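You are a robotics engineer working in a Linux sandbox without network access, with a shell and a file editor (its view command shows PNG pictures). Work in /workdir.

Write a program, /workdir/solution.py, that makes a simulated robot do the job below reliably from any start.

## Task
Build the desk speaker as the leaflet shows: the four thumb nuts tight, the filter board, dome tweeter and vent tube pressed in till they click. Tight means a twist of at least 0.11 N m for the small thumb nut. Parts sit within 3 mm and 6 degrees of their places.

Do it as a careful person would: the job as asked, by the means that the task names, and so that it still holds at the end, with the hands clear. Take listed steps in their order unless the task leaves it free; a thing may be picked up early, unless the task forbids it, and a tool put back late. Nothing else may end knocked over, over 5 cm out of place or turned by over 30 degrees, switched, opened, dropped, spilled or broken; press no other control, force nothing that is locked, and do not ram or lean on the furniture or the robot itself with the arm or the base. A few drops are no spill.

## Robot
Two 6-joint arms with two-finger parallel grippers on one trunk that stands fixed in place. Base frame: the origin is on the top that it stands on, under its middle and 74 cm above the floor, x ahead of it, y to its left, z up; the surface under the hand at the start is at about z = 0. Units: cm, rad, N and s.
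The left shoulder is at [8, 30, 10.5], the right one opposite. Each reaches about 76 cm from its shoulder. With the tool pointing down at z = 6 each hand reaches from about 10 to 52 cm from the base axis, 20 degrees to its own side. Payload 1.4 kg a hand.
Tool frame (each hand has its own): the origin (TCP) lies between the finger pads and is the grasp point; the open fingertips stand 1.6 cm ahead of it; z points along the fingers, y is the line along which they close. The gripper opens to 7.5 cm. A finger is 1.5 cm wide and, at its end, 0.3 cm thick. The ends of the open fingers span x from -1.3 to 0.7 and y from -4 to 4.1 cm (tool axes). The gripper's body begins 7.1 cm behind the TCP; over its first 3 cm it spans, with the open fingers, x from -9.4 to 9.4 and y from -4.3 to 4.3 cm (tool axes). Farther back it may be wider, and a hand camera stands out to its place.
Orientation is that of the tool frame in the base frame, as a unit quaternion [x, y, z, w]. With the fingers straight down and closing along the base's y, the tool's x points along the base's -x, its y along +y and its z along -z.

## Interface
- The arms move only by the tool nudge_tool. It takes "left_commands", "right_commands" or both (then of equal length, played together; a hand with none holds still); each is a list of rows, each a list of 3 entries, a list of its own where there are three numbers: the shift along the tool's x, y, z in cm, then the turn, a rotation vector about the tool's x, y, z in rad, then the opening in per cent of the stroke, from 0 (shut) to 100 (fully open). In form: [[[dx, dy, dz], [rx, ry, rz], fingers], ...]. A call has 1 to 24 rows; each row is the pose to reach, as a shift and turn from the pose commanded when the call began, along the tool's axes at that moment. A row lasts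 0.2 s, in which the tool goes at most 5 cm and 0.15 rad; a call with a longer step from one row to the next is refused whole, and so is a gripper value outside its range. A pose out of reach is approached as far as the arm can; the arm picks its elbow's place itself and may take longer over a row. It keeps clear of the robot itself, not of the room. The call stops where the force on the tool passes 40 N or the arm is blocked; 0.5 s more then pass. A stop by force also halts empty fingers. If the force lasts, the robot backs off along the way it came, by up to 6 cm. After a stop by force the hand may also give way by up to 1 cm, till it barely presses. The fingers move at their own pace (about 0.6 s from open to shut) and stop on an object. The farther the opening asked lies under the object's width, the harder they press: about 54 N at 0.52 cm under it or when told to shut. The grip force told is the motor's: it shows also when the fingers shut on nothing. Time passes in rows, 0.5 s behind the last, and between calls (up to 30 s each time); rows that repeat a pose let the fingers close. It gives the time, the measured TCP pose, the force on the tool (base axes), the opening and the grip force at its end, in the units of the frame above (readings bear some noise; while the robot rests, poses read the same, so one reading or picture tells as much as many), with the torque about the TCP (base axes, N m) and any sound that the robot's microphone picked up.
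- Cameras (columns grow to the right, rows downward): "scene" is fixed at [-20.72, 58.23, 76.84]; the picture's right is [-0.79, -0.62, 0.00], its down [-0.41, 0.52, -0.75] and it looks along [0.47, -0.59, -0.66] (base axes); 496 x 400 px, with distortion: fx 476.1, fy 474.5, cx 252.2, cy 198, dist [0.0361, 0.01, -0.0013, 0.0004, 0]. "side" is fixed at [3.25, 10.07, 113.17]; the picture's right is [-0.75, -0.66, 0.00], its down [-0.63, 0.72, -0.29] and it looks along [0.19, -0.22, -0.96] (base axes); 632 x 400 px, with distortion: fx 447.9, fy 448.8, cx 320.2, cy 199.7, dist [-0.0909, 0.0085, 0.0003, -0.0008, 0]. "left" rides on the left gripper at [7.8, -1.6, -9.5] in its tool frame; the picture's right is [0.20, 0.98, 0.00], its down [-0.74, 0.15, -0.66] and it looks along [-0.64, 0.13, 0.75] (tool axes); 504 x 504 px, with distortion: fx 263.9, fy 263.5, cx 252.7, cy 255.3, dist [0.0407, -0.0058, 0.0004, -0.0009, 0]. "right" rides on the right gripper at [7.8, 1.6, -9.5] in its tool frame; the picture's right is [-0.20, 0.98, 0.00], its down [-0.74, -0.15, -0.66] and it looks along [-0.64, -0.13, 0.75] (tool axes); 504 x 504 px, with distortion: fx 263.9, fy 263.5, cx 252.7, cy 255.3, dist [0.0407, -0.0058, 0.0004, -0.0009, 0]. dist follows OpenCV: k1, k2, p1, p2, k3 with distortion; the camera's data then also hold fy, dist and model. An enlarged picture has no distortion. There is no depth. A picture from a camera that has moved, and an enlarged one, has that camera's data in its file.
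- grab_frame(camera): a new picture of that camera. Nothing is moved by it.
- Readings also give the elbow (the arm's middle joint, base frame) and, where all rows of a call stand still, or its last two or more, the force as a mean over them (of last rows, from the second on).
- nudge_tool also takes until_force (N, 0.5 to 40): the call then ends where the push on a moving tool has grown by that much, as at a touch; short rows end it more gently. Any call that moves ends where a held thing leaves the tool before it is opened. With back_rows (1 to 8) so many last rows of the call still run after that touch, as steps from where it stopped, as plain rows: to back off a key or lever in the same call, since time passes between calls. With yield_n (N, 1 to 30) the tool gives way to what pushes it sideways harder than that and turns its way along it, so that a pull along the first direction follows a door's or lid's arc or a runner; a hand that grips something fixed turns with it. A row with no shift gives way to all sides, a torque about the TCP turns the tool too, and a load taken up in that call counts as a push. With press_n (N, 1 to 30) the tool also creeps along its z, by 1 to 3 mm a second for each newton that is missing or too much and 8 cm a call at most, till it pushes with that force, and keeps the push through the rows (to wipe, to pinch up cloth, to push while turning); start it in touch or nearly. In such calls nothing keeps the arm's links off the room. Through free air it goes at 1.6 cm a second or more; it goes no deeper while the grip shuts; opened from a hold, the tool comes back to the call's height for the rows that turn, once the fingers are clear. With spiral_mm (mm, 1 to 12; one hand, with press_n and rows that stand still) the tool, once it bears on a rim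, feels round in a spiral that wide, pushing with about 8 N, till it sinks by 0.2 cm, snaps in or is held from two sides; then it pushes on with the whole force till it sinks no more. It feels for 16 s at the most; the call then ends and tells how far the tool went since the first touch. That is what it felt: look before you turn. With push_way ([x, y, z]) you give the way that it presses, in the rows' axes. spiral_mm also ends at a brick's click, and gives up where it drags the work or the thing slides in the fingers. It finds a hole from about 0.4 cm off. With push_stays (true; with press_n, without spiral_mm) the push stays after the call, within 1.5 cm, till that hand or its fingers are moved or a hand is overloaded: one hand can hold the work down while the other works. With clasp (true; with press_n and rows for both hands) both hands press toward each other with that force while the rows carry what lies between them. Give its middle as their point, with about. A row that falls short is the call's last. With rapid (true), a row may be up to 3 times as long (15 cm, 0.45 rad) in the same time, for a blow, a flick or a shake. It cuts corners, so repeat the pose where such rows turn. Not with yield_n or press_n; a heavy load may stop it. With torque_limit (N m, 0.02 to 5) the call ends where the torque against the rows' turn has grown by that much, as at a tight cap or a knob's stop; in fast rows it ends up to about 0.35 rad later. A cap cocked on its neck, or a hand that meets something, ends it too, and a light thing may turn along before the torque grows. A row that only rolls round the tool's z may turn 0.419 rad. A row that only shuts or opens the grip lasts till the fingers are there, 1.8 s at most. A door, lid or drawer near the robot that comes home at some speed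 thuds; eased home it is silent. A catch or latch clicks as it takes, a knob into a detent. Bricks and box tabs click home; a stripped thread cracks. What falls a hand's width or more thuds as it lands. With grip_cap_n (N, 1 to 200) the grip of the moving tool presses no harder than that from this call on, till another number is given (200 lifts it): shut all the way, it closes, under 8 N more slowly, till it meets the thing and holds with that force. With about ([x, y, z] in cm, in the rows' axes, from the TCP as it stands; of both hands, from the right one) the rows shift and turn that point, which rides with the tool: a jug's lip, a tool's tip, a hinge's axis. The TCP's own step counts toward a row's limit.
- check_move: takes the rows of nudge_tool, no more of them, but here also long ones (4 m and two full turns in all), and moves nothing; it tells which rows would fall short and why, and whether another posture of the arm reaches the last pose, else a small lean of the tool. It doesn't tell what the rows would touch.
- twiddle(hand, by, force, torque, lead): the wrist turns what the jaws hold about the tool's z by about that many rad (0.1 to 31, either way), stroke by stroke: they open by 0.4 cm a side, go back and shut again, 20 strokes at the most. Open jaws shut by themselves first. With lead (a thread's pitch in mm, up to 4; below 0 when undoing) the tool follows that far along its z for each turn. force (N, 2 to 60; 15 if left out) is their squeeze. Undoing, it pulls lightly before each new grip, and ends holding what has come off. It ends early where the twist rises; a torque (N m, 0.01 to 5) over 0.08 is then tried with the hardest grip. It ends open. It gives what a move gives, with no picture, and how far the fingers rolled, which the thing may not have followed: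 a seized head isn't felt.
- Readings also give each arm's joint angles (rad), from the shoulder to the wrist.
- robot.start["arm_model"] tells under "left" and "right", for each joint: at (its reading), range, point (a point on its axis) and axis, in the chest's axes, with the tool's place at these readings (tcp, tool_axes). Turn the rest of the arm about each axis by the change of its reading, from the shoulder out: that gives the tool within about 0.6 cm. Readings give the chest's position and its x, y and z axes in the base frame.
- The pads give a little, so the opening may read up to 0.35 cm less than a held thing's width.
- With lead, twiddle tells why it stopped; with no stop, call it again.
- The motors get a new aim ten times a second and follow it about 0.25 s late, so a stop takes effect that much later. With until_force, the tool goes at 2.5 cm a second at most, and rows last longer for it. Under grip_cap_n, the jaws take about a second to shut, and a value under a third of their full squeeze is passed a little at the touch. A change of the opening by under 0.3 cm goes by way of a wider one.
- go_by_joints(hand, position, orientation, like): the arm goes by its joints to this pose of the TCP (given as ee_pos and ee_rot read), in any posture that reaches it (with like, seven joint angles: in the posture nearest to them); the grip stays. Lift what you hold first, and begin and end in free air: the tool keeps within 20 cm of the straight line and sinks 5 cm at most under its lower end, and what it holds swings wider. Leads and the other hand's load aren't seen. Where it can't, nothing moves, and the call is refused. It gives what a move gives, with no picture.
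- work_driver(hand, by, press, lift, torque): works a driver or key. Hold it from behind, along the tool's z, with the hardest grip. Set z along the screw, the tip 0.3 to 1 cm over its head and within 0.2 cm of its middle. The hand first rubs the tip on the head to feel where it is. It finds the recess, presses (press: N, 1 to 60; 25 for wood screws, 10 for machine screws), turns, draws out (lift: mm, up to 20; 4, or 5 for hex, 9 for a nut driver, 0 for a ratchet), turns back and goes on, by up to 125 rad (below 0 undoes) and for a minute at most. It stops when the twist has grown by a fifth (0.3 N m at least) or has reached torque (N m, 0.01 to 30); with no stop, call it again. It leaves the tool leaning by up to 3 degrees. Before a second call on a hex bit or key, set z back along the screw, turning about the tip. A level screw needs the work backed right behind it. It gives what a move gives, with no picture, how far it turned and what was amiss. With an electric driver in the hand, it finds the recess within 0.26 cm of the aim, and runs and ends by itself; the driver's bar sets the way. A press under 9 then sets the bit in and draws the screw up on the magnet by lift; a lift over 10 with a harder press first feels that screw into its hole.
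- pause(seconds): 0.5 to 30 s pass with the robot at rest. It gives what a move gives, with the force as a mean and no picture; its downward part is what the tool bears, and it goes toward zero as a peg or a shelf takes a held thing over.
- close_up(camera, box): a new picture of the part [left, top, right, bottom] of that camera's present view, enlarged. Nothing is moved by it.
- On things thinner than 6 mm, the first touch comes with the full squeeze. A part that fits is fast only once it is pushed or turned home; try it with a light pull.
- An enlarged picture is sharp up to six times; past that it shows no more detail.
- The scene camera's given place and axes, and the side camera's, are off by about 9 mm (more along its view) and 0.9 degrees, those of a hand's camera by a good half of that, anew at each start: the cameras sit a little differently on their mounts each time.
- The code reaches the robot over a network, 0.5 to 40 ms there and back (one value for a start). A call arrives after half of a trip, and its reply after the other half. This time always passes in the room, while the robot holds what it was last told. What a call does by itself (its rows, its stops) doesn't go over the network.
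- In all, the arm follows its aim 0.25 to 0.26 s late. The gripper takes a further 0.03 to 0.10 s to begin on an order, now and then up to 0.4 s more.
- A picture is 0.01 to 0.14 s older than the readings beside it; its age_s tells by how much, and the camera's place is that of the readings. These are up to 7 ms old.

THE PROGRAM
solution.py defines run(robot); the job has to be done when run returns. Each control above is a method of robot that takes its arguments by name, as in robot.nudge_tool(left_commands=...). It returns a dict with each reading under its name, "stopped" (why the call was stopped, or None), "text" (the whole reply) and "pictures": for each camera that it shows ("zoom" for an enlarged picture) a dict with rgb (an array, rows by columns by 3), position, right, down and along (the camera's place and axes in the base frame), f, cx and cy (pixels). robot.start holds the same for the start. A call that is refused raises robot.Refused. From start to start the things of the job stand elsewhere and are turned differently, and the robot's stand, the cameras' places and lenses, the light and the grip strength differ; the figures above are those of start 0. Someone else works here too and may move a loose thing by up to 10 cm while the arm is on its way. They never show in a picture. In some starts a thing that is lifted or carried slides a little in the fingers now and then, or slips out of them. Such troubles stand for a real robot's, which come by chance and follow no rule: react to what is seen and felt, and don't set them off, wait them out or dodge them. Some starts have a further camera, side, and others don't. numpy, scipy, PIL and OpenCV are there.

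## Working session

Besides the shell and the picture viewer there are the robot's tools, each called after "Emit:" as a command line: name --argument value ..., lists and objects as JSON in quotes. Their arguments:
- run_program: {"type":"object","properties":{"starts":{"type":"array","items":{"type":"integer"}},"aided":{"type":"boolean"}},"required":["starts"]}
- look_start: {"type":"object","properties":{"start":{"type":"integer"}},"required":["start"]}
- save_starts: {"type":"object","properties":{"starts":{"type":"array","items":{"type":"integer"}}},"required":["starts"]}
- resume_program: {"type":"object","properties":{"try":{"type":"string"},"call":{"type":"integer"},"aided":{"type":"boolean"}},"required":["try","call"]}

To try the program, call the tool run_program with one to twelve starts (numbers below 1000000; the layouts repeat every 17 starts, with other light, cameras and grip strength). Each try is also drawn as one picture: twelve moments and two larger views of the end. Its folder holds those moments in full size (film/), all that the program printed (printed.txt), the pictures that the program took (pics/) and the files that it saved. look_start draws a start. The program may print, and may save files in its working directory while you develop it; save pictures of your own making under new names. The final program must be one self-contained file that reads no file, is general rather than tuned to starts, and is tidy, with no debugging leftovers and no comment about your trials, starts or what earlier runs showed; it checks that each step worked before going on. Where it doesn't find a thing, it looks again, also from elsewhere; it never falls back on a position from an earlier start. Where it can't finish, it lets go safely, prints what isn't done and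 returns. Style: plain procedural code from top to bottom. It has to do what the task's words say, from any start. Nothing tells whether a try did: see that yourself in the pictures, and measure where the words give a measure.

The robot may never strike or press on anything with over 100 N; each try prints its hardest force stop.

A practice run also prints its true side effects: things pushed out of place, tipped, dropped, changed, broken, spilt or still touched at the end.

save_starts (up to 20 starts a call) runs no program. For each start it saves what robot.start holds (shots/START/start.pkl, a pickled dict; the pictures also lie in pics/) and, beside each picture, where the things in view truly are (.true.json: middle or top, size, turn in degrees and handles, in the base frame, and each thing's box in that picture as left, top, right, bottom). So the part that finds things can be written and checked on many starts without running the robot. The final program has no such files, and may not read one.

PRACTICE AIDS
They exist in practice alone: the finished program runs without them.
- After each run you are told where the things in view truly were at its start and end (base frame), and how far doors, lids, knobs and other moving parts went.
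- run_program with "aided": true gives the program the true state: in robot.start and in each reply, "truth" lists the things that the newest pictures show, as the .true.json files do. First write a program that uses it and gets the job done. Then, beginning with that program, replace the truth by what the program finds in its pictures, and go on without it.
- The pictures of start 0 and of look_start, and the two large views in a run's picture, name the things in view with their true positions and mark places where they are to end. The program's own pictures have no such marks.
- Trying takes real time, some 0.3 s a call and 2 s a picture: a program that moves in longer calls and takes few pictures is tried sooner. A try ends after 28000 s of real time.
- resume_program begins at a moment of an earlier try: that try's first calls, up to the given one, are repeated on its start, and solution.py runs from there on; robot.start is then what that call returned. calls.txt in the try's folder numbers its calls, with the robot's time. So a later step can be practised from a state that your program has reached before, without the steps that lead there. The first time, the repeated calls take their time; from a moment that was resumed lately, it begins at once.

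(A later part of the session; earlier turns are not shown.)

Emit:
run_program --starts '[51,52,55,57,58,59,60,61,62,63,66,67]' --aided true

```text
start 51: the program ran to its end; ended at 567 s after 293 calls; force stops 0; side effects: sp baffle is still touched; picture: runs/014_start51/film.png
truly, at the start (base frame, cm): desk speaker cabinet middle [18.9, -12.8, 3.6], turned 95.0 degrees; damping ring middle [54.1, -47.3, 1.1], turned 64.0 degrees; window brace middle [35.0, -25.5, 3.6], turned -90.0 degrees; walnut dowel middle [52.7, -24.6, 1.5], turned 3.0 degrees; walnut dowel middle [43.4, -36.2, 1.5], turned 70.0 degrees; walnut dowel middle [23.9, -30.2, 1.5], turned -117.0 degrees; walnut dowel middle [26.3, -33.6, 1.5], turned -37.0 degrees; front baffle middle [28.8, 31.6, 1.9], turned -177.0 degrees; bass driver middle [25.0, 7.4, 3.5], turned -175.0 degrees; filter board middle [46.1, -18.4, 1.3], turned -16.0 degrees; small thumb nut middle [29.8, -4.4, 0.7], turned 56.0 degrees; small thumb nut middle [50.8, -34.2, 0.7], turned -95.0 degrees; small thumb nut middle [19.3, -39.5, 0.7], turned -120.0 degrees; small thumb nut middle [47.5, -44.2, 0.7], turned -127.0 degrees; dome tweeter middle [46.0, -0.6, 1.4], turned 160.0 degrees; bass vent tube middle [47.3, -8.6, 2.3], turned 12.0 degrees
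truly, at the end (base frame, cm): desk speaker cabinet middle [18.9, -12.8, 3.6], turned 95.0 degrees; damping ring middle [19.2, -17.4, 2.3], turned 83.0 degrees; window brace middle [18.8, -11.0, 4.2], turned -85.0 degrees; walnut dowel middle [23.7, -2.0, 6.9], turned 53.0 degrees; walnut dowel middle [14.1, -23.6, 6.9], turned 119.0 degrees; walnut dowel middle [12.1, -3.1, 6.9], turned -37.0 degrees; walnut dowel middle [25.6, -22.5, 6.9], turned -3.0 degrees; front baffle middle [26.7, 50.7, 24.6], turned -63.0 degrees; bass driver middle [25.0, 7.4, 3.5], turned -175.0 degrees; filter board middle [18.3, -6.6, 2.5], turned 95.0 degrees; small thumb nut middle [29.8, -4.4, 0.7], turned 56.0 degrees; small thumb nut middle [50.8, -34.2, 0.7], turned -95.0 degrees; small thumb nut middle [19.3, -39.5, 0.7], turned -120.0 degrees; small thumb nut middle [47.5, -44.2, 0.7], turned -127.0 degrees; dome tweeter middle [46.0, -0.6, 1.4], turned 160.0 degrees; bass vent tube middle [47.3, -8.6, 2.3], turned 12.0 degrees
The baffle is still in the left hand: there is no safe place for it within reach.
Not done: baffle, driver, nut, nut, nut, nut, tube, tweeter.

start 52: the program ran to its end; ended at 1247 s after 676 calls; force stops 0; side effects: none; picture: runs/014_start52/film.png
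truly, at the start (base frame, cm): desk speaker cabinet middle [31.5, 17.9, 3.6], turned -176.0 degrees; damping ring middle [50.7, -2.0, 1.1], turned 151.0 degrees; window brace middle [35.0, 4.5, 3.6], turned -90.0 degrees; walnut dowel middle [39.5, -11.7, 1.5], turned -121.0 degrees; walnut dowel middle [26.6, 31.4, 1.5], turned -126.0 degrees; walnut dowel middle [14.5, 4.8, 1.5], turned -63.0 degrees; walnut dowel middle [50.3, 27.7, 1.5], turned -163.0 degrees; front baffle middle [54.9, 60.0, 2.5], turned -141.0 degrees; bass driver middle [20.0, 41.7, 3.5], turned -153.0 degrees; filter board middle [50.0, 17.4, 1.3], turned 75.0 degrees; small thumb nut middle [61.6, -10.8, 0.7], turned 106.0 degrees; small thumb nut middle [38.3, -7.6, 0.7], turned -127.0 degrees; small thumb nut middle [35.5, -17.2, 0.7], turned -33.0 degrees; small thumb nut middle [45.5, -15.8, 0.7], turned -123.0 degrees; dome tweeter middle [26.2, 61.0, 1.4], turned 86.0 degrees; bass vent tube middle [37.5, 33.1, 2.3], turned -134.0 degrees
truly, at the end (base frame, cm): desk speaker cabinet middle [31.4, 17.6, 3.6], turned -176.0 degrees; walnut dowel middle [21.6, 11.1, 6.9], turned -118.0 degrees; walnut dowel middle [20.7, 22.6, 6.9], turned -7.0 degrees; walnut dowel middle [41.3, 24.2, 7.1], turned -164.0 degrees; front baffle middle [31.5, 17.6, 8.5], turned -176.0 degrees; bass driver middle [36.1, 17.9, 7.9], turned -177.0 degrees; small thumb nut middle [32.5, 21.0, 9.5], turned 116.0 degrees; small thumb nut middle [39.1, 21.5, 9.5], turned -134.0 degrees; small thumb nut middle [33.0, 14.4, 9.5], turned -43.0 degrees; small thumb nut middle [39.6, 14.9, 9.5], turned -143.0 degrees; dome tweeter middle [25.5, 14.5, 8.0], turned -15.0 degrees; bass vent tube middle [25.0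, 20.6, 7.1], turned -160.0 degrees
The speaker is built.

start 55: the program crashed; ended at 1489 s after 884 calls; force stops 6, the hardest at 41 N; side effects: sp baffle is still touched; picture: runs/014_start55/film.png
truly, at the start (base frame, cm): desk speaker cabinet middle [33.7, 24.2, 3.6], turned -92.0 degrees; damping ring middle [53.9, -15.7, 1.1], turned -1.0 degrees; window brace middle [35.0, 4.5, 3.6], turned -90.0 degrees; walnut dowel middle [38.6, -16.7, 1.5], turned 134.0 degrees; walnut dowel middle [41.2, -9.9, 1.5], turned 11.0 degrees; walnut dowel middle [43.4, 32.5, 1.5], turned -178.0 degrees; walnut dowel middle [47.3, -5.1, 1.5], turned 8.0 degrees; front baffle middle [53.5, 59.7, 2.5], turned -131.0 degrees; bass driver middle [25.5, 46.7, 3.5], turned -85.0 degrees; filter board middle [19.3, 18.5, 1.3], turned 82.0 degrees; small thumb nut middle [27.5, -22.0, 0.7], turned 65.0 degrees; small thumb nut middle [20.7, 11.1, 0.7], turned 172.0 degrees; small thumb nut middle [23.6, 2.2, 0.7], turned 79.0 degrees; small thumb nut middle [46.9, 8.1, 0.7], turned -89.0 degrees; dome tweeter middle [13.6, 46.7, 1.4], turned 12.0 degrees; bass vent tube middle [26.3, 8.7, 2.3], turned -95.0 degrees
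truly, at the end (base frame, cm): desk speaker cabinet middle [33.1, 25.1, 3.6], turned -102.0 degrees; damping ring middle [34.0, 29.7, 2.3], turned 108.0 degrees; window brace middle [32.7, 23.4, 4.2], turned -102.0 degrees; walnut dowel middle [36.5, 13.8, 6.9], turned 154.0 degrees; walnut dowel middle [25.2, 16.3, 6.8], turned -92.0 degrees; front baffle middle [32.4, 24.9, 9.7], turned -99.0 degrees; bass driver middle [25.5, 46.7, 3.5], turned -85.0 degrees; filter board middle [31.8, 19.1, 2.5], turned -102.0 degrees; small thumb nut middle [27.5, -22.0, 0.7], turned 65.0 degrees; small thumb nut middle [20.7, 11.1, 0.7], turned 172.0 degrees; small thumb nut middle [23.6, 2.2, 0.7], turned 79.0 degrees; small thumb nut middle [46.9, 8.1, 0.7], turned -89.0 degrees; dome tweeter middle [13.6, 46.7, 1.4], turned 12.0 degrees; bass vent tube middle [21.0, 6.3, 2.3], turned -100.0 degrees; leaflet middle [62.9, 18.8, 13.3], turned -96.0 degrees
Traceback (most recent call last):
  File "solution.py", line 1864, in run
    while done < min(len(STEPS), DEV["stop"]) and (done in DEV["skip"].get(START, ()) or checkpoint(done) or do_step(STEPS[done]) or go_on(done)):  #DEV
                                                                                                             ~~~~~~~^^^^^^^^^^^^^
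  File "solution.py", line 1831, in do_step
    if take(thing, way) and (insert(hand, step, place) if way["final"] else set_down(hand, way["goal"])):
                             ~~~~~~^^^^^^^^^^^^^^^^^^^
  File "solution.py", line 1710, in insert
    if enter(job, attempt) and push_home(job):
       ~~~~~^^^^^^^^^^^^^^
  File "solution.py", line 1656, in enter
    drop_in(job, W["rng"].normal(0, 0.025 * min(attempt, 5), 2))
    ~~~~~~~^^^^^^^^^^^^^^^^^^^^^^^^^^^^^^^^^^^^^^^^^^^^^^^^^^^^^
  File "solution.py", line 1627, in drop_in
    shift(hand, aim(job, entry - 0.8, off), 0.25)
    ~~~~~^^^^^^^^^^^^^^^^^^^^^^^^^^^^^^^^^^^^^^^^
  File "solution.py", line 1160, in shift
    return nudge(hand, line(hand, T, step), **options)
  File "solution.py", line 1105, in nudge
    reply = call("nudge_tool", **{hand + "_commands": rows}, **options)
  File "solution.py", line 964, in call
    note_call(name, arguments, reply)  #DEV
    ~~~~~~~~~^^^^^^^^^^^^^^^^^^^^^^^^
  File "solution.py", line 95, in note_call
    if DEV['n'] > DEV['max_calls'] or DEV['pics'] > DEV['max_pics'] or time.process_time() - DEV['cpu0'] > DEV['max_cpu'] or time.time() - DEV['t0'] > DEV['max_wall']: raise Budget()
                                                                                                                                                                        ^^^^^^^^^^^^^^
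<run_path>.Budget

start 57: the program ran to its end; ended at 986 s after 520 calls; force stops 0; side effects: none; picture: runs/014_start57/film.png
truly, at the start (base frame, cm): desk speaker cabinet middle [21.6, 0.5, 3.6], turned 66.0 degrees; damping ring middle [58.5, -35.9, 1.1], turned 119.0 degrees; window brace middle [35.0, -15.5, 3.6], turned -90.0 degrees; walnut dowel middle [50.9, -6.4, 1.5], turned -76.0 degrees; walnut dowel middle [48.1, -19.7, 1.5], turned -73.0 degrees; walnut dowel middle [14.8, -15.9, 1.5], turned -156.0 degrees; walnut dowel middle [49.7, -26.9, 1.5], turned 113.0 degrees; front baffle middle [50.6, 42.6, 2.5], turned 158.0 degrees; bass driver middle [42.8, 21.4, 3.5], turned -9.0 degrees; filter board middle [49.1, 0.2, 1.3], turned -94.0 degrees; small thumb nut middle [46.6, -39.5, 0.7], turned 53.0 degrees; small thumb nut middle [30.1, -29.5, 0.7], turned -115.0 degrees; small thumb nut middle [35.9, -7.1, 0.7], turned -12.0 degrees; small thumb nut middle [53.2, -24.7, 0.7], turned 177.0 degrees; dome tweeter middle [31.6, 22.7, 1.4], turned -77.0 degrees; bass vent tube middle [53.7, -17.2, 2.3], turned 95.0 degrees
truly, at the end (base frame, cm): desk speaker cabinet middle [21.6, 0.5, 3.6], turned 66.0 degrees; window brace middle [22.4, 2.1, 4.2], turned -114.0 degrees; walnut dowel middle [12.2, -6.5, 6.9], turned -35.0 degrees; walnut dowel middle [20.6, 12.3, 6.9], turned 167.0 degrees; front baffle middle [21.7, 0.5, 8.5], turned 66.0 degrees; bass driver middle [19.9, -3.7, 7.9], turned -24.0 degrees; filter board middle [24.2, 6.1, 2.5], turned 66.0 degrees; small thumb nut middle [18.2, 0.7, 9.5], turned 78.0 degrees; small thumb nut middle [15.4, -5.3, 9.5], turned -101.0 degrees; small thumb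 nut middle [21.5, -8.0, 9.5], turned -34.0 degrees; small thumb nut middle [24.2, -2.0, 9.5], turned -173.0 degrees; dome tweeter middle [21.8, 7.3, 8.0], turned -116.0 degrees; bass vent tube middle [27.4, 4.8, 7.1], turned 130.0 degrees
The speaker is built.

start 58: the program ran to its end; ended at 592 s after 320 calls; force stops 0; side effects: none; picture: runs/014_start58/film.png
truly, at the start (base frame, cm): desk speaker cabinet middle [22.9, -4.9, 3.6], turned -8.0 degrees; damping ring middle [51.9, -47.6, 1.1], turned 33.0 degrees; window brace middle [35.0, -25.5, 3.6], turned -90.0 degrees; walnut dowel middle [20.8, -22.2, 1.5], turned 123.0 degrees; walnut dowel middle [26.3, -20.0, 1.5], turned -28.0 degrees; walnut dowel middle [36.9, -45.1, 1.5], turned 72.0 degrees; walnut dowel middle [41.4, -19.4, 1.5], turned -148.0 degrees; front baffle middle [48.0, 23.7, 2.5], turned -90.0 degrees; bass driver middle [30.1, 14.3, 3.5], turned -101.0 degrees; filter board middle [60.6, -42.1, 1.3], turned -109.0 degrees; small thumb nut middle [39.4, -39.7, 0.7], turned 153.0 degrees; small thumb nut middle [53.3, -18.6, 0.7], turned 27.0 degrees; small thumb nut middle [33.0, -40.9, 0.7], turned 87.0 degrees; small thumb nut middle [41.0, -11.3, 0.7], turned 49.0 degrees; dome tweeter middle [30.0, 30.1, 1.4], turned -73.0 degrees; bass vent tube middle [48.4, -35.5, 2.3], turned 17.0 degrees
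truly, at the end (base frame, cm): desk speaker cabinet middle [22.9, -4.9, 3.6], turned -9.0 degrees; damping ring middle [18.3, -4.3, 2.3], turned 128.0 degrees; window brace middle [24.7, -5.2, 4.2], turned -9.0 degrees; walnut dowel middle [33.9, -0.8, 6.9], turned 137.0 degrees; walnut dowel middle [32.2, -12.2, 6.9], turned -133.0 degrees; front baffle middle [22.8, -5.0, 8.5], turned -9.0 degrees; bass driver middle [30.1, 14.3, 3.5], turned -101.0 degrees; small thumb nut middle [39.4, -39.7, 0.7], turned 153.0 degrees; small thumb nut middle [53.3, -18.6, 0.7], turned 27.0 degrees; small thumb nut middle [33.0, -40.9, 0.7], turned 87.0 degrees; dome tweeter middle [30.0, 30.1, 1.4], turned -73.0 degrees; bass vent tube middle [48.4, -35.5, 2.3], turned 17.0 degrees; short fin middle [27.3, 89.0, 2.2], turned -90.0 degrees; short fin middle [23.5, 89.0, 2.2], turned -90.0 degrees; short fin middle [31.1, 89.0, 2.2], turned -90.0 degrees
Not done: baffle, driver, nut, nut, nut, nut, tube, tweeter.

start 59: the program ran to its end; ended at 1045 s after 526 calls; force stops 0; side effects: none; picture: runs/014_start59/film.png
truly, at the start (base frame, cm): desk speaker cabinet middle [33.5, 24.0, 3.6], turned -90.0 degrees; damping ring middle [49.2, -1.0, 1.1], turned -13.0 degrees; window brace middle [35.0, 4.5, 3.6], turned -90.0 degrees; walnut dowel middle [17.4, 16.6, 1.5], turned -9.0 degrees; walnut dowel middle [22.0, 20.5, 1.5], turned 79.0 degrees; walnut dowel middle [27.6, -16.0, 1.5], turned 100.0 degrees; walnut dowel middle [18.7, 11.6, 1.5], turned -94.0 degrees; front baffle middle [49.9, 61.8, 2.5], turned 63.0 degrees; bass driver middle [15.0, 43.9, 3.5], turned 90.0 degrees; filter board middle [50.4, -17.3, 1.3], turned -113.0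 degrees; small thumb nut middle [47.1, -11.7, 0.7], turned -93.0 degrees; small thumb nut middle [24.1, -6.9, 0.7], turned -39.0 degrees; small thumb nut middle [23.7, 7.9, 0.7], turned 139.0 degrees; small thumb nut middle [27.1, -22.6, 0.7], turned 116.0 degrees; dome tweeter middle [48.4, 23.7, 1.4], turned 134.0 degrees; bass vent tube middle [49.2, 37.2, 2.3], turned -36.0 degrees
truly, at the end (base frame, cm): desk speaker cabinet middle [33.5, 24.0, 3.6], turned -90.0 degrees; walnut dowel middle [39.3, 13.7, 6.9], turned 124.0 degrees; front baffle middle [33.6, 24.0, 8.5], turned -90.0 degrees; bass driver middle [33.6, 28.6, 7.9], turned 0.0 degrees; filter board middle [33.5, 17.8, 2.5], turned -90.0 degrees; small thumb nut middle [30.3, 25.3, 9.5], turned -103.0 degrees; small thumb nut middle [36.9, 31.9, 9.5], turned -22.0 degrees; small thumb nut middle [30.3, 31.9, 9.5], turned 141.0 degrees; small thumb nut middle [36.9, 25.2, 9.5], turned 132.0 degrees; dome tweeter middle [36.2, 17.8, 8.0], turned 117.0 degrees; bass vent tube middle [30.1, 17.8, 7.1], turned -82.0 degrees
The speaker is built.

start 60: the program ran to its end; ended at 980 s after 505 calls; force stops 0; side effects: none; picture: runs/014_start60/film.png
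truly, at the start (base frame, cm): desk speaker cabinet middle [19.0, 20.4, 3.6], turned -128.0 degrees; damping ring middle [2.4, -16.1, 1.1], turned -146.0 degrees; window brace middle [17.3, -3.9, 3.6], turned -135.0 degrees; walnut dowel middle [15.2, -14.9, 1.5], turned -114.0 degrees; walnut dowel middle [6.5, -3.4, 1.5], turned 27.0 degrees; walnut dowel middle [29.1, -5.7, 1.5], turned -28.0 degrees; walnut dowel middle [26.6, 13.2, 1.5], turned -25.0 degrees; front baffle middle [67.1, 22.8, 2.5], turned -34.0 degrees; bass driver middle [34.9, 34.9, 3.5], turned 32.0 degrees; filter board middle [34.2, 11.1, 1.3], turned -48.0 degrees; small thumb nut middle [35.3, -7.3, 0.7], turned 30.0 degrees; small thumb nut middle [19.5, -21.7, 0.7], turned -50.0 degrees; small thumb nut middle [28.0, -15.3, 0.7], turned -78.0 degrees; small thumb nut middle [18.0, -26.0, 0.7], turned -176.0 degrees; dome tweeter middle [58.7, 39.8, 1.4], turned 147.0 degrees; bass vent tube middle [42.5, -0.1, 2.3], turned -144.0 degrees
truly, at the end (base frame, cm): desk speaker cabinet middle [19.0, 20.4, 3.6], turned -128.0 degrees; damping ring middle [21.7, 24.0, 2.3], turned -156.0 degrees; window brace middle [17.8, 19.0, 4.2], turned -128.0 degrees; walnut dowel middle [20.8, 32.1, 6.9], turned 39.0 degrees; front baffle middle [31.7, 53.8, 1.3], turned 1.0 degrees; bass driver middle [34.9, 34.9, 3.5], turned 32.0 degrees; small thumb nut middle [35.3, -7.3, 0.7], turned 30.0 degrees; small thumb nut middle [19.5, -21.7, 0.7], turned -50.0 degrees; small thumb nut middle [28.0, -15.3, 0.7], turned -78.0 degrees; small thumb nut middle [18.0, -26.0, 0.7], turned -176.0 degrees; dome tweeter middle [58.7, 39.8, 1.4], turned 147.0 degrees; bass vent tube middle [42.5, -0.1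, 2.3], turned -144.0 degrees; leaflet middle [55.4, -12.2, 13.3], turned -128.0 degrees
Not done: baffle, driver, nut, nut, nut, nut, tube, tweeter.

start 61: the program ran to its end; ended at 1419 s after 683 calls; force stops 0; side effects: none; picture: runs/014_start61/film.png
truly, at the start (base frame, cm): desk speaker cabinet middle [34.2, 14.1, 3.6], turned 1.0 degrees; damping ring middle [48.1, -3.4, 1.1], turned -157.0 degrees; window brace middle [35.0, 4.5, 3.6], turned -90.0 degrees; walnut dowel middle [18.5, 9.4, 1.5], turned -111.0 degrees; walnut dowel middle [50.1, 2.1, 1.5], turned 85.0 degrees; walnut dowel middle [32.4, 27.1, 1.5], turned -14.0 degrees; walnut dowel middle [47.9, 14.2, 1.5], turned 150.0 degrees; front baffle middle [50.7, 59.4, 2.5], turned -78.0 degrees; bass driver middle [28.9, 46.8, 3.5], turned 129.0 degrees; filter board middle [45.6, -20.4, 1.3], turned -121.0 degrees; small thumb nut middle [37.1, -14.8, 0.7], turned 115.0 degrees; small thumb nut middle [54.3, -11.9, 0.7], turned -126.0 degrees; small thumb nut middle [24.4, -7.9, 0.7], turned 85.0 degrees; small thumb nut middle [14.5, 17.1, 0.7], turned -107.0 degrees; dome tweeter middle [44.6, 27.7, 1.4], turned -145.0 degrees; bass vent tube middle [27.9, 26.9, 2.3], turned 78.0 degrees
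truly, at the end (base frame, cm): desk speaker cabinet middle [34.0, 14.3, 3.6], turned 0.0 degrees; walnut dowel middle [44.3, 8.4, 6.9], turned -57.0 degrees; walnut dowel middle [47.9, 14.2, 1.5], turned 150.0 degrees; front baffle middle [34.0, 14.3, 8.5], turned -1.0 degrees; bass driver middle [29.3, 14.3, 7.9], turned 89.0 degrees; filter board middle [40.2, 14.3, 2.5], turned 0.0 degrees; small thumb nut middle [32.7, 11.0, 9.5], turned 100.0 degrees; small thumb nut middle [32.7, 17.6, 9.5], turned -128.0 degrees; small thumb nut middle [26.1, 17.7, 9.5], turned 71.0 degrees; small thumb nut middle [26.0, 11.0, 9.5], turned -88.0 degrees; dome tweeter middle [40.2, 16.9, 8.1], turned -160.0 degrees; bass vent tube middle [40.1, 10.8, 7.1], turned 63.0 degrees
The speaker is built.

start 62: the program ran to its end; ended at 1320 s after 662 calls; force stops 0; side effects: none; picture: runs/014_start62/film.png
truly, at the start (base frame, cm): desk speaker cabinet middle [31.7, 22.6, 3.6], turned -87.0 degrees; damping ring middle [52.7, -4.8, 1.1], turned -20.0 degrees; window brace middle [35.0, 4.5, 3.6], turned -90.0 degrees; walnut dowel middle [15.7, 18.8, 1.5], turned -90.0 degrees; walnut dowel middle [50.3, 15.3, 1.5], turned 93.0 degrees; walnut dowel middle [48.6, 30.1, 1.5], turned -108.0 degrees; walnut dowel middle [41.5, 25.1, 1.5], turned -101.0 degrees; front baffle middle [48.0, 53.7, 2.5], turned -90.0 degrees; bass driver middle [23.9, 45.1, 3.5], turned -18.0 degrees; filter board middle [55.0, -17.0, 1.3], turned -119.0 degrees; small thumb nut middle [50.5, 19.2, 0.7], turned -37.0 degrees; small thumb nut middle [16.4, 15.7, 0.7], turned 171.0 degrees; small thumb nut middle [44.2, 16.9, 0.7], turned 157.0 degrees; small thumb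 nut middle [29.5, -14.7, 0.7], turned -80.0 degrees; dome tweeter middle [28.4, 62.1, 1.4], turned 117.0 degrees; bass vent tube middle [43.5, 32.4, 2.3], turned -22.0 degrees
truly, at the end (base frame, cm): desk speaker cabinet middle [31.7, 22.6, 3.6], turned -87.0 degrees; walnut dowel middle [26.4, 12.0, 6.9], turned -98.0 degrees; walnut dowel middle [38.0, 12.5, 6.9], turned -166.0 degrees; front baffle middle [31.7, 22.5, 8.5], turned -87.0 degrees; bass driver middle [31.5, 27.1, 7.9], turned -87.0 degrees; filter board middle [32.0, 16.4, 2.5], turned -87.0 degrees; small thumb nut middle [28.4, 23.6, 9.5], turned -10.0 degrees; small thumb nut middle [28.1, 30.2, 9.5], turned -166.0 degrees; small thumb nut middle [34.7, 30.5, 9.5], turned 175.0 degrees; small thumb nut middle [35.0, 23.9, 9.5], turned -78.0 degrees; dome tweeter middle [34.7, 16.4, 8.0], turned 29.0 degrees; bass vent tube middle [28.6, 16.1, 7.1], turned -49.0 degrees
The speaker is built.

start 63: the program ran to its end; ended at 976 s after 513 calls; force stops 0; side effects: none; picture: runs/014_start63/film.png
truly, at the start (base frame, cm): desk speaker cabinet middle [28.6, 19.6, 3.6], turned -100.0 degrees; damping ring middle [50.0, 0.0, 1.1], turned -129.0 degrees; window brace middle [35.0, 4.5, 3.6], turned -90.0 degrees; walnut dowel middle [59.7, 1.5, 1.5], turned 141.0 degrees; walnut dowel middle [15.3, 8.6, 1.5], turned 60.0 degrees; walnut dowel middle [45.7, 16.3, 1.5], turned -113.0 degrees; walnut dowel middle [52.6, 28.7, 1.5], turned 24.0 degrees; front baffle middle [49.4, 61.6, 2.5], turned -104.0 degrees; bass driver middle [15.4, 42.6, 3.5], turned 87.0 degrees; filter board middle [49.7, -20.5, 1.3], turned 133.0 degrees; small thumb nut middle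 [50.9, 6.8, 0.7], turned -156.0 degrees; small thumb nut middle [53.1, -6.4, 0.7], turned 82.0 degrees; small thumb nut middle [23.3, -2.5, 0.7], turned 54.0 degrees; small thumb nut middle [27.3, -13.7, 0.7], turned -134.0 degrees; dome tweeter middle [21.0, 63.8, 1.4], turned 118.0 degrees; bass vent tube middle [43.2, 24.0, 2.3], turned 113.0 degrees
truly, at the end (base frame, cm): desk speaker cabinet middle [28.6, 19.6, 3.6], turned -100.0 degrees; walnut dowel middle [32.5, 8.4, 6.9], turned 158.0 degrees; walnut dowel middle [21.1, 10.4, 6.9], turned -22.0 degrees; front baffle middle [28.6, 19.5, 8.5], turned -100.0 degrees; bass driver middle [29.4, 24.1, 7.9], turned -10.0 degrees; filter board middle [27.5, 13.5, 2.6], turned -100.0 degrees; small thumb nut middle [33.3, 26.7, 9.5], turned 173.0 degrees; small thumb nut middle [32.1, 20.2, 9.5], turned 59.0 degrees; small thumb nut middle [26.8, 27.9, 9.5], turned 62.0 degrees; small thumb nut middle [25.6, 21.4, 9.5], turned -138.0 degrees; dome tweeter middle [30.2, 13.0, 8.0], turned 17.0 degrees; bass vent tube middle [24.2, 14.1, 7.1], turned 87.0 degrees
The speaker is built.

start 66: the program ran to its end; ended at 1037 s after 531 calls; force stops 0; side effects: none; picture: runs/014_start66/film.png
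truly, at the start (base frame, cm): desk speaker cabinet middle [29.0, 26.9, 3.6], turned 6.0 degrees; damping ring middle [50.2, -2.3, 1.1], turned 127.0 degrees; window brace middle [35.0, 4.5, 3.6], turned -90.0 degrees; walnut dowel middle [33.1, -20.4, 1.5], turned 111.0 degrees; walnut dowel middle [40.8, 15.9, 1.5], turned -133.0 degrees; walnut dowel middle [41.8, -21.8, 1.5], turned -97.0 degrees; walnut dowel middle [24.0, 5.0, 1.5], turned 8.0 degrees; front baffle middle [54.1, 59.6, 2.4], turned -167.0 degrees; bass driver middle [27.6, 47.3, 3.5], turned 74.0 degrees; filter board middle [47.0, 12.5, 1.3], turned 88.0 degrees; small thumb nut middle [44.7, -18.7, 0.7], turned 92.0 degrees; small thumb nut middle [23.1, -1.4, 0.7], turned -122.0 degrees; small thumb nut middle [52.3, -9.1, 0.7], turned -103.0 degrees; small thumb nut middle [33.2, -11.3, 0.7], turned 142.0 degrees; dome tweeter middle [22.9, 64.2, 1.4], turned 23.0 degrees; bass vent tube middle [46.8, 30.0, 2.3], turned 110.0 degrees
truly, at the end (base frame, cm): desk speaker cabinet middle [29.0, 26.9, 3.6], turned 6.0 degrees; walnut dowel middle [39.8, 22.2, 6.9], turned 152.0 degrees; walnut dowel middle [38.6, 33.7, 6.9], turned -28.0 degrees; front baffle middle [29.0, 26.9, 8.5], turned 6.0 degrees; bass driver middle [24.4, 26.5, 7.9], turned 6.0 degrees; filter board middle [35.1, 27.6, 2.5], turned 6.0 degrees; small thumb nut middle [27.4, 30.1, 9.5], turned 96.0 degrees; small thumb nut middle [21.4, 22.8, 9.5], turned -133.0 degrees; small thumb nut middle [28.0, 23.5, 9.5], turned -118.0 degrees; small thumb nut middle [20.8, 29.4, 9.5], turned 158.0 degrees; dome tweeter middle [34.9, 30.2, 8.0], turned -32.0 degrees; bass vent tube middle [35.5, 24.1, 7.1], turned 100.0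 degrees; leaflet middle [64.4, 25.3, 13.3], turned -88.0 degrees
The speaker is built.

start 67: the program ran to its end; ended at 959 s after 502 calls; force stops 0; side effects: none; picture: runs/014_start67/film.png
truly, at the start (base frame, cm): desk speaker cabinet middle [25.3, 22.2, 3.6], turned -143.0 degrees; damping ring middle [43.9, -21.6, 1.1], turned -154.0 degrees; window brace middle [35.0, 4.5, 3.6], turned -90.0 degrees; walnut dowel middle [48.0, 13.2, 1.5], turned 17.0 degrees; walnut dowel middle [49.1, -3.4, 1.5], turned 87.0 degrees; walnut dowel middle [52.3, -11.0, 1.5], turned -98.0 degrees; walnut dowel middle [44.0, 11.1, 1.5], turned 10.0 degrees; front baffle middle [48.0, 53.7, 2.5], turned -90.0 degrees; bass driver middle [25.0, 43.7, 3.5], turned -95.0 degrees; filter board middle [49.9, 21.3, 1.3], turned 161.0 degrees; small thumb nut middle [32.8, -21.0, 0.7], turned -75.0 degrees; small thumb nut middle [37.2, -9.1, 0.7], turned 10.0 degrees; small thumb nut middle [41.3, 14.1, 0.7], turned 86.0 degrees; small thumb nut middle [55.0, -0.2, 0.7], turned 78.0 degrees; dome tweeter middle [31.5, 56.1, 1.4], turned -175.0 degrees; bass vent tube middle [60.5, -5.0, 2.3], turned -12.0 degrees
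truly, at the end (base frame, cm): desk speaker cabinet middle [25.3, 22.2, 3.6], turned -143.0 degrees; walnut dowel middle [37.0, 23.6, 7.0], turned 49.0 degrees; walnut dowel middle [20.5, 11.3, 6.9], turned -42.0 degrees; front baffle middle [25.3, 22.0, 8.5], turned -143.0 degrees; bass driver middle [28.9, 24.8, 7.9], turned -143.0 degrees; filter board middle [20.3, 18.5, 2.5], turned -143.0 degrees; small thumb nut middle [28.3, 20.1, 9.5], turned -77.0 degrees; small thumb nut middle [24.3, 25.5, 9.5], turned 8.0 degrees; small thumb nut middle [29.7, 29.4, 9.5], turned 72.0 degrees; small thumb nut middle [33.6, 24.1, 9.5], turned 63.0 degrees; dome tweeter middle [21.9, 16.2, 8.0], turned 101.0 degrees; bass vent tube middle [18.3, 21.1, 7.1], turned 37.0 degrees
The speaker is built.
```

```bash
cd /workdir; dev/sum.sh 014
```

```text
51 BEGIN |0:r16ep?|1:r16ep+|2:r0eeep+|3:r0ep+|4:r0ep+|5:r16ep?|6:r0ep?|7:l8 FAILED(7)  || t=567.1 calls [293] rss 214 cpu 102 wall 889
52 BEGIN **|0:l8eep+|1:l24ep+|2:l0ep+|3:l8ep+|4:l8ep?|5:l0ep+|6:r16eeepppepppepppepppepppl0ep+|7:l24ep+|8:l8ep+|9:l16ep+[l0 4.1]ttT|10:l40eeeeep+[l0 4.1]ttT|11:l24r40eeeeeee*l0ep+[l0 4.2]ttT|12:r32eeep+[l0 4.1]ttT|13:l0ep+|14:l0ep+ || t=1246.7 calls [676] rss 201 cpu 134 wall 2313
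55 BEGIN |0:l0ep?|1:r16>l8ep+|2:l0eeep+|3:l-8ep+|4:l24ep+|5:l24eppp dropped(dowel)  lost(dowel) r24eeeeeeel0eeeeeeel0eeeeeeel0eeeeeeel0eeeeeeel0eeeeeeel0l0eeeeeeel8eeeeeeel0eeeeeeel0 FAILED(5) |6:l0ep+|7:l40 dropped(baffle)  lost(baffle) l40l16e || t=1487.4 calls [884] rss 228 cpu 103 wall 2703
57 BEGIN |0:l24> SLID(board) l0ep?|1:r24eep+|2:r0ep+|3:r0ep+|4:r8ep?|5:r16eppp SLID(dowel) ep+|6:r16ep+|7:l8ep+|8:l16ep+|9:r0ep+[r0 4.2]ttT|10:r0ep+[r0 4.2]ttT|11:r8ep+[r0 4.1]ttT|12:r8ep+[r0 4.2]ttT|13:r16ep+|14:l0ep+ || t=986.1 calls [520] rss 198 cpu 103 wall 1822
58 BEGIN  lost(tweeter) |0:r24>r0eep?|1:r16ep+|2:r0eep+|3:r0eep+|4:r0ep+|5:r0ep+|6:r8ep?|7:l8eppp dropped(baffle)  lost(baffle)  lost(tweeter)  FAILED(7)  || t=592.3 calls [320] rss 201 cpu 112 wall 928
59 BEGIN |0:r8>l0 dropped(board)  lost(board)  FAILED(0) |1:l24ep+|2:l0eep+|3:l0ep+|4:l0ep+|5:l0ep+|6:l16ep+|7:l8ep+|8:l0ep+|9:l0ep+[l0 4.2]tttT|10:l0ep+[l-8 4.3]ttT|11:l32eep+[l0 4.2]ttT|12:l32eep+[l0 4.2]tttT|13:l8ep+|14:l0ep+ || t=1045.0 calls [526] rss 204 cpu 124 wall 1886
60 BEGIN  lost(dowel)  lost(cabinet) BEGIN  lost(cabinet) BEGIN  lost(cabinet) |0:l0ep?|1:r0>l8ep+|2:l0ep+|3:l16l-16l8*ep+|4:l16 lost(dowel) l8ep+|5:r-16 lost(dowel) r16r-32*ep+|6:r16ep?|7:l32> dropped(baffle)  lost(baffle) l24>l8 SLID(baffle) eeeeeeel8 dropped(baffle)  lost(baffle)  FAILED(7)  || t=979.9 calls [505] rss 218 cpu 227 wall 1542
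61 BEGIN  lost(dowel)  lost(nut) |0:r0> dropped(board)  lost(board) r0>l0ep+|1:l16 lost(ring)  lost(nut)  lost(dowel)  lost(nut)  lost(nut)  lost(nut)  lost(nut)  lost(dowel) r16eppp?|2:l0ep+|3:l0ep+|4:l16ep+|5:l8epp+|6:l8l8 lost(dowel)  lost(nut)  lost(nut) l8l8 lost(dowel)  lost(nut) l0l0 lost(dowel)  lost(nut) l0l0 lost(dowel)  lost(nut) NOPLAN FAILED(6) |7:l16ep+|8:l0ep+|9:l0*ep+[l-8 4.5]tttT|10:l0ep+[l-8 4.5]ttT|11:l24ep+[l0 4.2]tttT|12:r32ep+[l-8 4.3]tttT|13:l8epp+|14:l0eppp+ || t=1419.4 calls [683] rss 225 cpu 265 wall 2443
62 BEGIN  MOVED(cabinet) BEGIN  lost(nut) |0:r16>l0eep?|1:r16>l32>l8ep+|2:l0eep+|3:l0ep?|4:l8ep SLID(dowel) +|5: lost(nut) l0ep+|6: lost(nut) l0ep+|7:l8 SLID(baffle) ep+|8:l0ep+|9:l0eep+[l-8 4.5]ttT|10:l0ep+[l0 4.2]tttttttttttttt(loose)[l-8 4.3]ttT|11:l0ep+[l-8 4.5]ttT|12:l16ep+[l-8 4.3]tttttttttttttt(loose)[l0 4.1]ttttT|13:l0ep+|14:l0ep+ || t=1320.4 calls [662] rss 220 cpu 161 wall 2458
63 BEGIN |0:r16eep?|1:l24ep+|2:l0ep+|3:l0ep+|4:l8ep+|5:l16ep+|6:r48epp+|7:l24ep+|8:l0 dropped(driver)  lost(driver) l0ep+|9:l0ep+[l0 4.3]ttT|10:l16ep+[l-8 4.3]ttttttT|11:l16ep+[l-8 4.5]ttT|12:l32eep+[l0 4.2]tttT|13:l0ep+|14:l0ep+ || t=976.2 calls [513] rss 201 cpu 106 wall 1858
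66 BEGIN |0:l0eeep+|1:l24ep+|2:l0eep+|3:l0ep+|4:l0ep+|5:l32ep+|6:l40eep?|7:l16>l8ep+|8:l0ep+|9:l0ep+[l-8 4.6]ttT|10:l16ep+[l-8 4.7]tttT|11:l32ep+[l-8 4.5]ttttttttttttT|12:l40eeep+[l-8 4.5]*ttT|13:l0ep+|14:l0ep+ || t=1036.8 calls [531] rss 204 cpu 101 wall 1912
67 BEGIN |0:l8ep+|1:r0>l8ep+|2:l0ep+|3:l0ep+|4:l8ep+|5:r24epp+|6:r16epp+|7:l16ep+|8:l0 SLID(driver) ep+|9:l0ep+[l-8 4.5]ttT|10:l32ep+[l0 4.2]ttttT|11:l16ep+[l0 4.3]ttttttttttttT|12:l32eep+[l0 4.2]ttT|13:r40ep+|14:l0ep+ || t=959.1 calls [502] rss 202 cpu 102 wall 1901
```

```bash
cd /workdir; sed -n '/CHECKPOINT step 7/,$p' runs/014_start51/log.txt | grep -v '^\[[0-9]*\] end' | cut -c1-210 | head -60
```

```text
[275] CHECKPOINT step 7 call 275 cpu 94 wall 823
[276] fit scene pic104 cabinet loose share 0.51 col 0.87 blur 0.3 d [0.02 0.02 0.  ] [0. 0. 0.]
[276] fit scene pic104 baffle loose share 0.73 col 1.00 blur 0.1 d [-0.  0.  0.] [0. 0. 0.]
[276] leaflet 1.7302325 (array([55., -3.]), np.float64(0.0))
[277] fit side pic105 baffle loose share 0.77 col 0.96 blur 0.1 d [ 0. -0. -0.] [-0.  0. -0.]
[277] fit side pic105 holder loose share 0.95 col 0.98 blur 0.1 d [ 0. -0.  0.] [-0. -0. -0.]
[277] fit side pic105 driver loose share 0.60 col 0.68 blur 0.1 d [ 0. -0. -0.] [ 0. -0.  0.]
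[277] bolts 76.75 0.051393973525394876 0.04087798484496426 3.4138948893041694
[277] leaflet 1.7273254 (array([55., -3.]), np.float64(0.0))
[277] PLAN baffle ('left', 0, 8, 0, True, 1.54)
[277] travel right [-0.69 -0.17  1.47  1.2   1.6   0.02] 52
[278] nudge_tool right t=533.7 rows 20  at [ 28.63 -49.34  25.98] lag [ 0.12 -0.23  0.49] F [2.5, -0.9, 2.4] gap 2.06 0.2 
[278] travel left [ 0.1  -0.28  2.28  1.02  1.46 -1.19] 41
[279] nudge_tool left t=538.1 rows 19  at [26.06 29.9   6.73] lag [ 0.46  0.14 -0.22] F [-0.2, 0.7, 1.3] gap 6.98 0.1 
[280] fit left pic106 baffle loose share 0.78 col 1.00 blur 4.3 d [ 0.08  0.02 -0.02] [ 0.2 -0.3  0. ]
[281] nudge_tool left t=541.3 rows 12  at [26.24 29.38  2.38] lag [0.47 0.35 0.07] F [0.5, -0.2, -0.6] gap 6.98 0.1 
[282] fit left pic107 baffle loose share 0.79 col 1.00 blur 1.9 d [-0.01 -0.12  0.03] [ 0.  -0.   0.2]
[283] nudge_tool left t=543.7 rows 9  at [26.77 29.61  2.1 ] lag [-0.09  0.04 -0.07] F [0.9, 0.3, 0.1] gap 6.98 0.0 
[283] settle [-0.06  0.11 -0.05] [ 0.07  0.09 -0.1 ]
[284] nudge_tool left t=546.1 rows 9  at [26.68 29.75  1.95] lag [ 0.05 -0.03  0.11] F [-0.3, 0.3, -0.6] gap 6.98 0.0 
[284] settle [ 0.03 -0.03  0.1 ] [-0.06 -0.21  0.14]
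[285] nudge_tool left t=547.7 rows 2  at [26.64 29.77  1.96] lag [ 0.05 -0.02 -0.01] F [0.8, -0.8, 0.5] gap 5.69 53.5 
[286] nudge_tool left t=549.3 rows 5  at [26.24 29.8   5.55] lag [0.4 0.  0.4] F [0.0, 0.0, -3.3] gap 5.69 53.3 
[287] fit left pic108 baffle held share 0.74 col 1.00 blur 3.1 d [-0.08  0.07 -0.  ] [0.2 0.2 0.4]
[287] fit left pic108 baffle held share 0.74 col 1.00 blur 8.5 d [-0.09  0.07 -0.  ] [0.2 0.2 0.4]
[287] travel left [ 1.34  0.63  1.01  1.47  1.43 -1.49] 68
[288] nudge_tool left t=553.6 rows 17  at [ 16.94 -10.73  11.04] lag [ 0.08 -0.31  0.32] F [0.7, -0.1, -2.4] gap 5.69 53.5 
[289] fit left pic109 cabinet loose share 0.00 col 0.00 blur 3.0 d [0. 0. 0.] [0. 0. 0.]
[291] FAILED 7 baffle
[291] travel left [-0.71 -0.16  1.48  1.21  1.58 -0.02] 73
[292] nudge_tool left t=562.9 rows 18  at [40.54 19.66 19.43] lag [0.32 0.1  0.75] F [-3.0, 0.6, -4.7] gap 5.68 53.6 
[293] nudge_tool left t=567.1 rows 18  at [28.57 49.27 25.11] lag [0.25 0.4  0.83] F [-2.0, -1.2, -5.0] gap 5.68 53.0 
[293] rss 214 cpu 102.143762123 pics 111 wall 888.6654462814331
```

```bash
cd /workdir; sed -n '/CHECKPOINT step 7/,/lost baffle/p' runs/014_start58/log.txt | cut -c1-210 | head -70; echo; sed -n '/CHECKPOINT step 0/,/lost board/p' runs/014_start59/log.txt | tail -22 | cut -c1-210
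```

```text
[246] CHECKPOINT step 7 call 246 cpu 67 wall 664
[247] fit scene pic92 cabinet loose share 0.75 col 0.96 blur 0.3 d [-0.04  0.    0.02] [-0. -0. -0.]
[247] fit scene pic92 baffle loose share 0.52 col 1.00 blur 0.1 d [ 0. -0. -0.] [-0.  0. -0.]
[247] fit scene pic92 holder loose share 0.90 col 0.90 blur 0.1 d [ 0.  0. -0.] [-0. -0. -0.]
[247] leaflet 1.5033721 (array([56., -6.]), np.float64(0.0))
[248] fit side pic93 cabinet loose share 0.83 col 0.99 blur 0.2 d [ 0.    0.02 -0.  ] [-0.  -0.  -0.1]
[248] fit side pic93 baffle loose share 0.52 col 0.86 blur 0.1 d [-0.  0. -0.] [ 0. -0.  0.]
[248] fit side pic93 holder loose share 0.76 col 0.93 blur 0.1 d [-0.    0.01  0.  ] [0. 0. 0.]
[248] fit side pic93 driver loose share 0.77 col 0.86 blur 0.1 d [ 0.   -0.01  0.01] [0. 0. 0.]
[248] bolts 89.75 0.15599260702181802 0.06127320508893964 3.8774853439799513
[248] leaflet 1.5033721 (array([56., -6.]), np.float64(0.0))
[248] PLAN baffle ('left', 2, 8, 0, True, 2.24)
[248] travel right [-0.69 -0.18  1.49  1.23  1.59  0.07] 53
[249] nudge_tool right t=429.5 rows 16  at [ 28.56 -49.12  26.81] lag [-0.07 -0.04 -0.08] F [1.1, 0.0, 2.8] gap 2.06 0.1 
[249] travel left [ 0.33  0.68  1.13  1.29  1.44 -1.24] 52
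[250] nudge_tool left t=434.3 rows 21  at [48.08 17.84  6.8 ] lag [ 0.04 -0.32 -0.2 ] F [-3.4, 1.1, -1.6] gap 4.44 0.0 
[251] fit left pic94 baffle loose share 0.84 col 1.00 blur 12.7 d [ 0.08 -0.12 -0.02] [-0.3  0.2 -0.3]
[252] nudge_tool left t=437.2 rows 11  at [47.82 17.41  3.08] lag [ 0.13 -0.15 -0.  ] F [-1.0, 0.8, -0.7] gap 4.44 0.1 
[253] fit left pic95 baffle loose share 0.74 col 1.00 blur 4.6 d [-0.13 -0.09  0.02] [-0.2  0.1  0.1]
[254] nudge_tool left t=439.7 rows 9  at [48.12 17.25  2.73] lag [-0.03 -0.05 -0.04] F [-0.2, -0.2, -1.0] gap 4.44 0.2 
[254] settle [-0.04 -0.04 -0.04] [ 0.16  0.1  -0.02]
[255] nudge_tool left t=440.8 rows 2  at [48.09 17.26  2.76] lag [ 0.02 -0.04 -0.03] F [-0.1, 1.3, -0.4] gap 3.22 50.1 
[256] nudge_tool left t=442.4 rows 5  at [47.98 17.2   5.97] lag [0.14 0.08 0.79] F [-2.1, 0.2, -3.5] gap 3.22 50.2 
[257] fit left pic96 baffle held share 0.77 col 1.00 blur 5.8 d [ 0.05 -0.03  0.15] [-0.3  2.1  0.2]
[257] fit left pic96 baffle held share 0.74 col 1.00 blur 17.9 d [ 0.05 -0.02  0.15] [-0.3  2.1  0.2]
[257] travel left [0.98 0.69 0.92 1.44 1.71 0.82] 36
[258] nudge_tool left t=446.8 rows 18  at [29.4  -6.87 11.51] lag [-0.37  0.18  0.04] F [3.4, -5.0, 0.1] gap 3.22 50.9 
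[259] fit left pic97 cabinet loose share 0.11 col 0.68 blur 5.7 d [-0.03 -0.   -0.01] [-0.   0.  -0.1]
[259] fit left pic97 cabinet loose share 0.08 col 0.63 blur 34.3 d [-0.24 -0.   -0.02] [0.  0.  0.1]
[259] fit left pic97 cabinet loose share 0.00 col 0.00 blur 156.0 d [0. 0. 0.] [0. 0. 0.]
[261] fit side pic99 cabinet loose share 0.72 col 0.93 blur 0.5 d [-0.02  0.02  0.  ] [ 0.  -0.  -0.1]
[262] fit left pic100 baffle held share 0.86 col 0.99 blur 1.8 d [ 0.  0. -0.] [0. 0. 0.]
[263] nudge_tool left t=449.9 rows 9  at [29.35 -6.84 10.47] lag [-0.29  0.21  0.39] F [0.8, -1.1, -1.2] gap 3.22 50.1 
[264] fit left pic101 cabinet loose share 0.00 col 0.00 blur 5.3 d [0. 0. 0.] [0. 0. 0.]
[264] fit left pic101 baffle held share 0.81 col 1.00 blur 1.8 d [-0. -0.  0.] [0. 0. 0.]
[265] nudge_tool left t=452.5 rows 9  at [29.18 -6.61 10.5 ] lag [-0.1  -0.05  0.04] F [4.5, -6.5, 0.9] gap 3.22 50.0 
[265] settle [-0.11 -0.05  0.06] [0.2  0.17 0.04]
[266] nudge_tool left t=454.8 rows 9  at [29.07 -6.58 10.37] lag [ 0.02 -0.07  0.17] F [1.0, -1.0, -0.7] gap 3.22 50.0 
[266] settle [ 0.01 -0.09  0.17] [ 0.33 -0.03 -0.08]
[267] nudge_tool left t=457.2 rows 9  at [29.08 -6.61 10.71] lag [ 0.03 -0.05 -0.16] F [-0.9, 1.8, -2.7] gap 3.22 50.1 
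[267] settle [-0.   -0.04 -0.16] [ 0.18 -0.    0.08]
[268] nudge_tool left t=458.9 rows 6  at [29.02 -6.63  9.35] lag [0.07 0.   0.08] F [2.9, -3.2, -0.3] gap 3.25 49.9 
[268] ENTER baffle 0 [-0.07  0.02 -0.87] [0.17 0.21 0.08]
[269] nudge_tool left t=460.5 rows 5 {'until_force': 10} at [28.91 -6.7   9.18] lag [ 0.16  0.05 -1.86] F [2.6, -3.9, 8.4] gap 3.24 48.9 
[270] nudge_tool left t=461.4 rows 2  at [28.93 -6.59  9.49] lag [ 0.16 -0.09 -0.43] F [-3.1, 3.7, -3.2] gap 3.24 49.0 
[270] PUSH baffle 10 [-0.14  0.02  0.4 ] [-0.51 -0.41  0.01]
[271] fit left pic102 cabinet loose share 0.00 col 0.00 blur 5.1 d [0. 0. 0.] [0. 0. 0.]
[271] fit left pic102 baffle held share 0.80 col 0.99 blur 1.7 d [-0.03  0.01  0.09] [0.6 0.8 0. ]
[272] nudge_tool left t=463.4 rows 6 {'until_force': 16.0} at [29.05 -6.64  9.19] lag [ 0.02  0.02 -2.71] F [1.4, -4.4, 9.4] gap 3.17 48.1 
[273] nudge_tool left t=464.5 rows 3  at [29.05 -6.62  9.39] lag [ 0.04 -0.06 -0.35] F [1.6, -1.6, -0.7] gap 3.2 48.5 
[273] PUSH baffle 16.0 [-0.03 -0.01  0.33] [-0.66 -0.08  0.19]
[274] fit left pic103 cabinet loose share 0.00 col 0.00 blur 6.0 d [0. 0. 0.] [0. 0. 0.]
[274] fit left pic103 baffle held share 0.77 col 1.00 blur 1.8 d [-0.02  0.02  0.  ] [0.8 0.1 0. ]
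[275] nudge_tool left t=465.9 rows 2  at [28.92 -6.6   9.47] lag [ 0.17 -0.07 -0.43] F [0.7, -1.3, 0.2] gap 3.78 0.0 
[276] nudge_tool left t=467.2 rows 4  at [28.72 -6.52  9.99] lag [ 0.2  -0.08 -0.21] F [0.6, -2.4, 0.6] gap 3.78 0.1 
[277] nudge_tool left t=468.3 rows 2  at [28.93 -6.75 10.21] lag [-0.06  0.11 -0.42] F [-1.2, 1.0, 0.3] gap 2.93 51.2 
[278] nudge_tool left t=470.0 rows 7 {'until_force': 21.0} at [29.14 -6.29 10.75] lag [-0.18 -0.44 -4.17] F [0.0, 0.0, 0.4] gap 0.0 38.2 stopped in row 6 (left hand): the force on the tool changed by
[278] PUSH baffle 21.0 [0.18 0.43 0.68] [-1.2  -1.81  0.08]
[279] fit left pic104 cabinet loose share 0.00 col 0.00 blur 7.3 d [0. 0. 0.] [0. 0. 0.]
[279] dropped baffle
[279] lost baffle [23.54 -4.92  7.81]

[55] nudge_tool left t=107.2 rows 19  at [35.46 24.08 18.68] lag [ 0.09 -0.03 -0.19] F [-3.1, 1.2, -2.3] gap 5.95 0.1 
[56] nudge_tool left t=111.3 rows 18  at [18.24  0.13  6.02] lag [-0.2   0.05 -0.2 ] F [0.2, -0.5, 1.3] gap 5.95 0.1 
[57] fit left pic22 board loose share 0.63 col 0.90 blur 19.6 d [-0.06 -0.23  0.2 ] [-0.3 -0.3  0.3]
[58] nudge_tool left t=114.4 rows 10  at [18.08  0.13  3.16] lag [-0.08  0.01  0.05] F [-1.5, 0.6, 0.0] gap 5.95 0.1 
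[59] nudge_tool left t=116.7 rows 9  at [18.    0.12  2.81] lag [ 0.    0.01 -0.01] F [0.0, 0.7, -0.7] gap 5.95 0.1 
[59] settle [-0.    0.01 -0.01] [-0.05 -0.18  0.03]
[60] nudge_tool left t=117.9 rows 2  at [18.    0.13  2.82] lag [-0. -0. -0.] F [0.3, 0.3, 0.1] gap 4.66 51.6 
[61] nudge_tool left t=119.4 rows 5  at [18.07  0.32  6.42] lag [-0.06 -0.19  0.39] F [-1.8, 3.2, -2.5] gap 4.66 52.0 
[62] fit left pic23 board held share 0.49 col 0.89 blur 13.1 d [0.02 0.07 0.01] [ 0.4  0.4 -0.3]
[62] fit left pic23 board held share 0.48 col 0.89 blur 19.4 d [0.02 0.07 0.01] [ 0.4  0.4 -0.3]
[62] travel left [0.27 0.06 1.82 1.26 1.57 1.83] 54
[63] nudge_tool left t=124.4 rows 18  at [21.78 10.67 12.79] lag [0.07 0.11 0.29] F [0.1, 0.1, -1.4] gap 4.66 51.8 
[64] nudge_tool left t=128.6 rows 18  at [23.81 13.97 14.38] lag [-0.02  0.05  0.21] F [-3.2, 1.9, -3.7] gap 4.66 51.7 
[65] nudge_tool left t=132.7 rows 18  at [33.24 17.6  11.14] lag [ 0.06  0.   -0.1 ] F [-0.7, 0.0, 0.4] gap 4.66 51.6 
[66] fit left pic24 cabinet loose share 0.70 col 0.94 blur 4.0 d [0.03 0.   0.01] [0.2 0.1 0.3]
[67] fit left pic25 board held share 0.39 col 0.80 blur 1.7 d [ 0.   -0.01  0.01] [-0.3 -0.3 -0.2]
[67] fit left pic25 board held share 0.40 col 0.80 blur 14.7 d [ 0.   -0.01  0.  ] [-0.3 -0.4 -0.2]
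[68] nudge_tool left t=136.0 rows 9  at [33.36 17.62 10.85] lag [-0.03 -0.05  0.17] F [-0.6, 0.7, -1.0] gap 4.66 51.4 
[69] nudge_tool left t=138.1 rows 13  at [33.38 17.61  5.34] lag [-0.05 -0.05 -0.35] F [-4.0, 0.8, -1.0] gap 0.0 36.4 stopped in row 8 (left hand): the held thing left the tool; th heard: snap
[70] fit left pic26 cabinet loose share 0.53 col 0.89 blur 3.7 d [0.04 0.01 0.02] [ 0.   0.2 -0.2]
[70] dropped board
[70] lost board [33.32 17.66  2.53]
```

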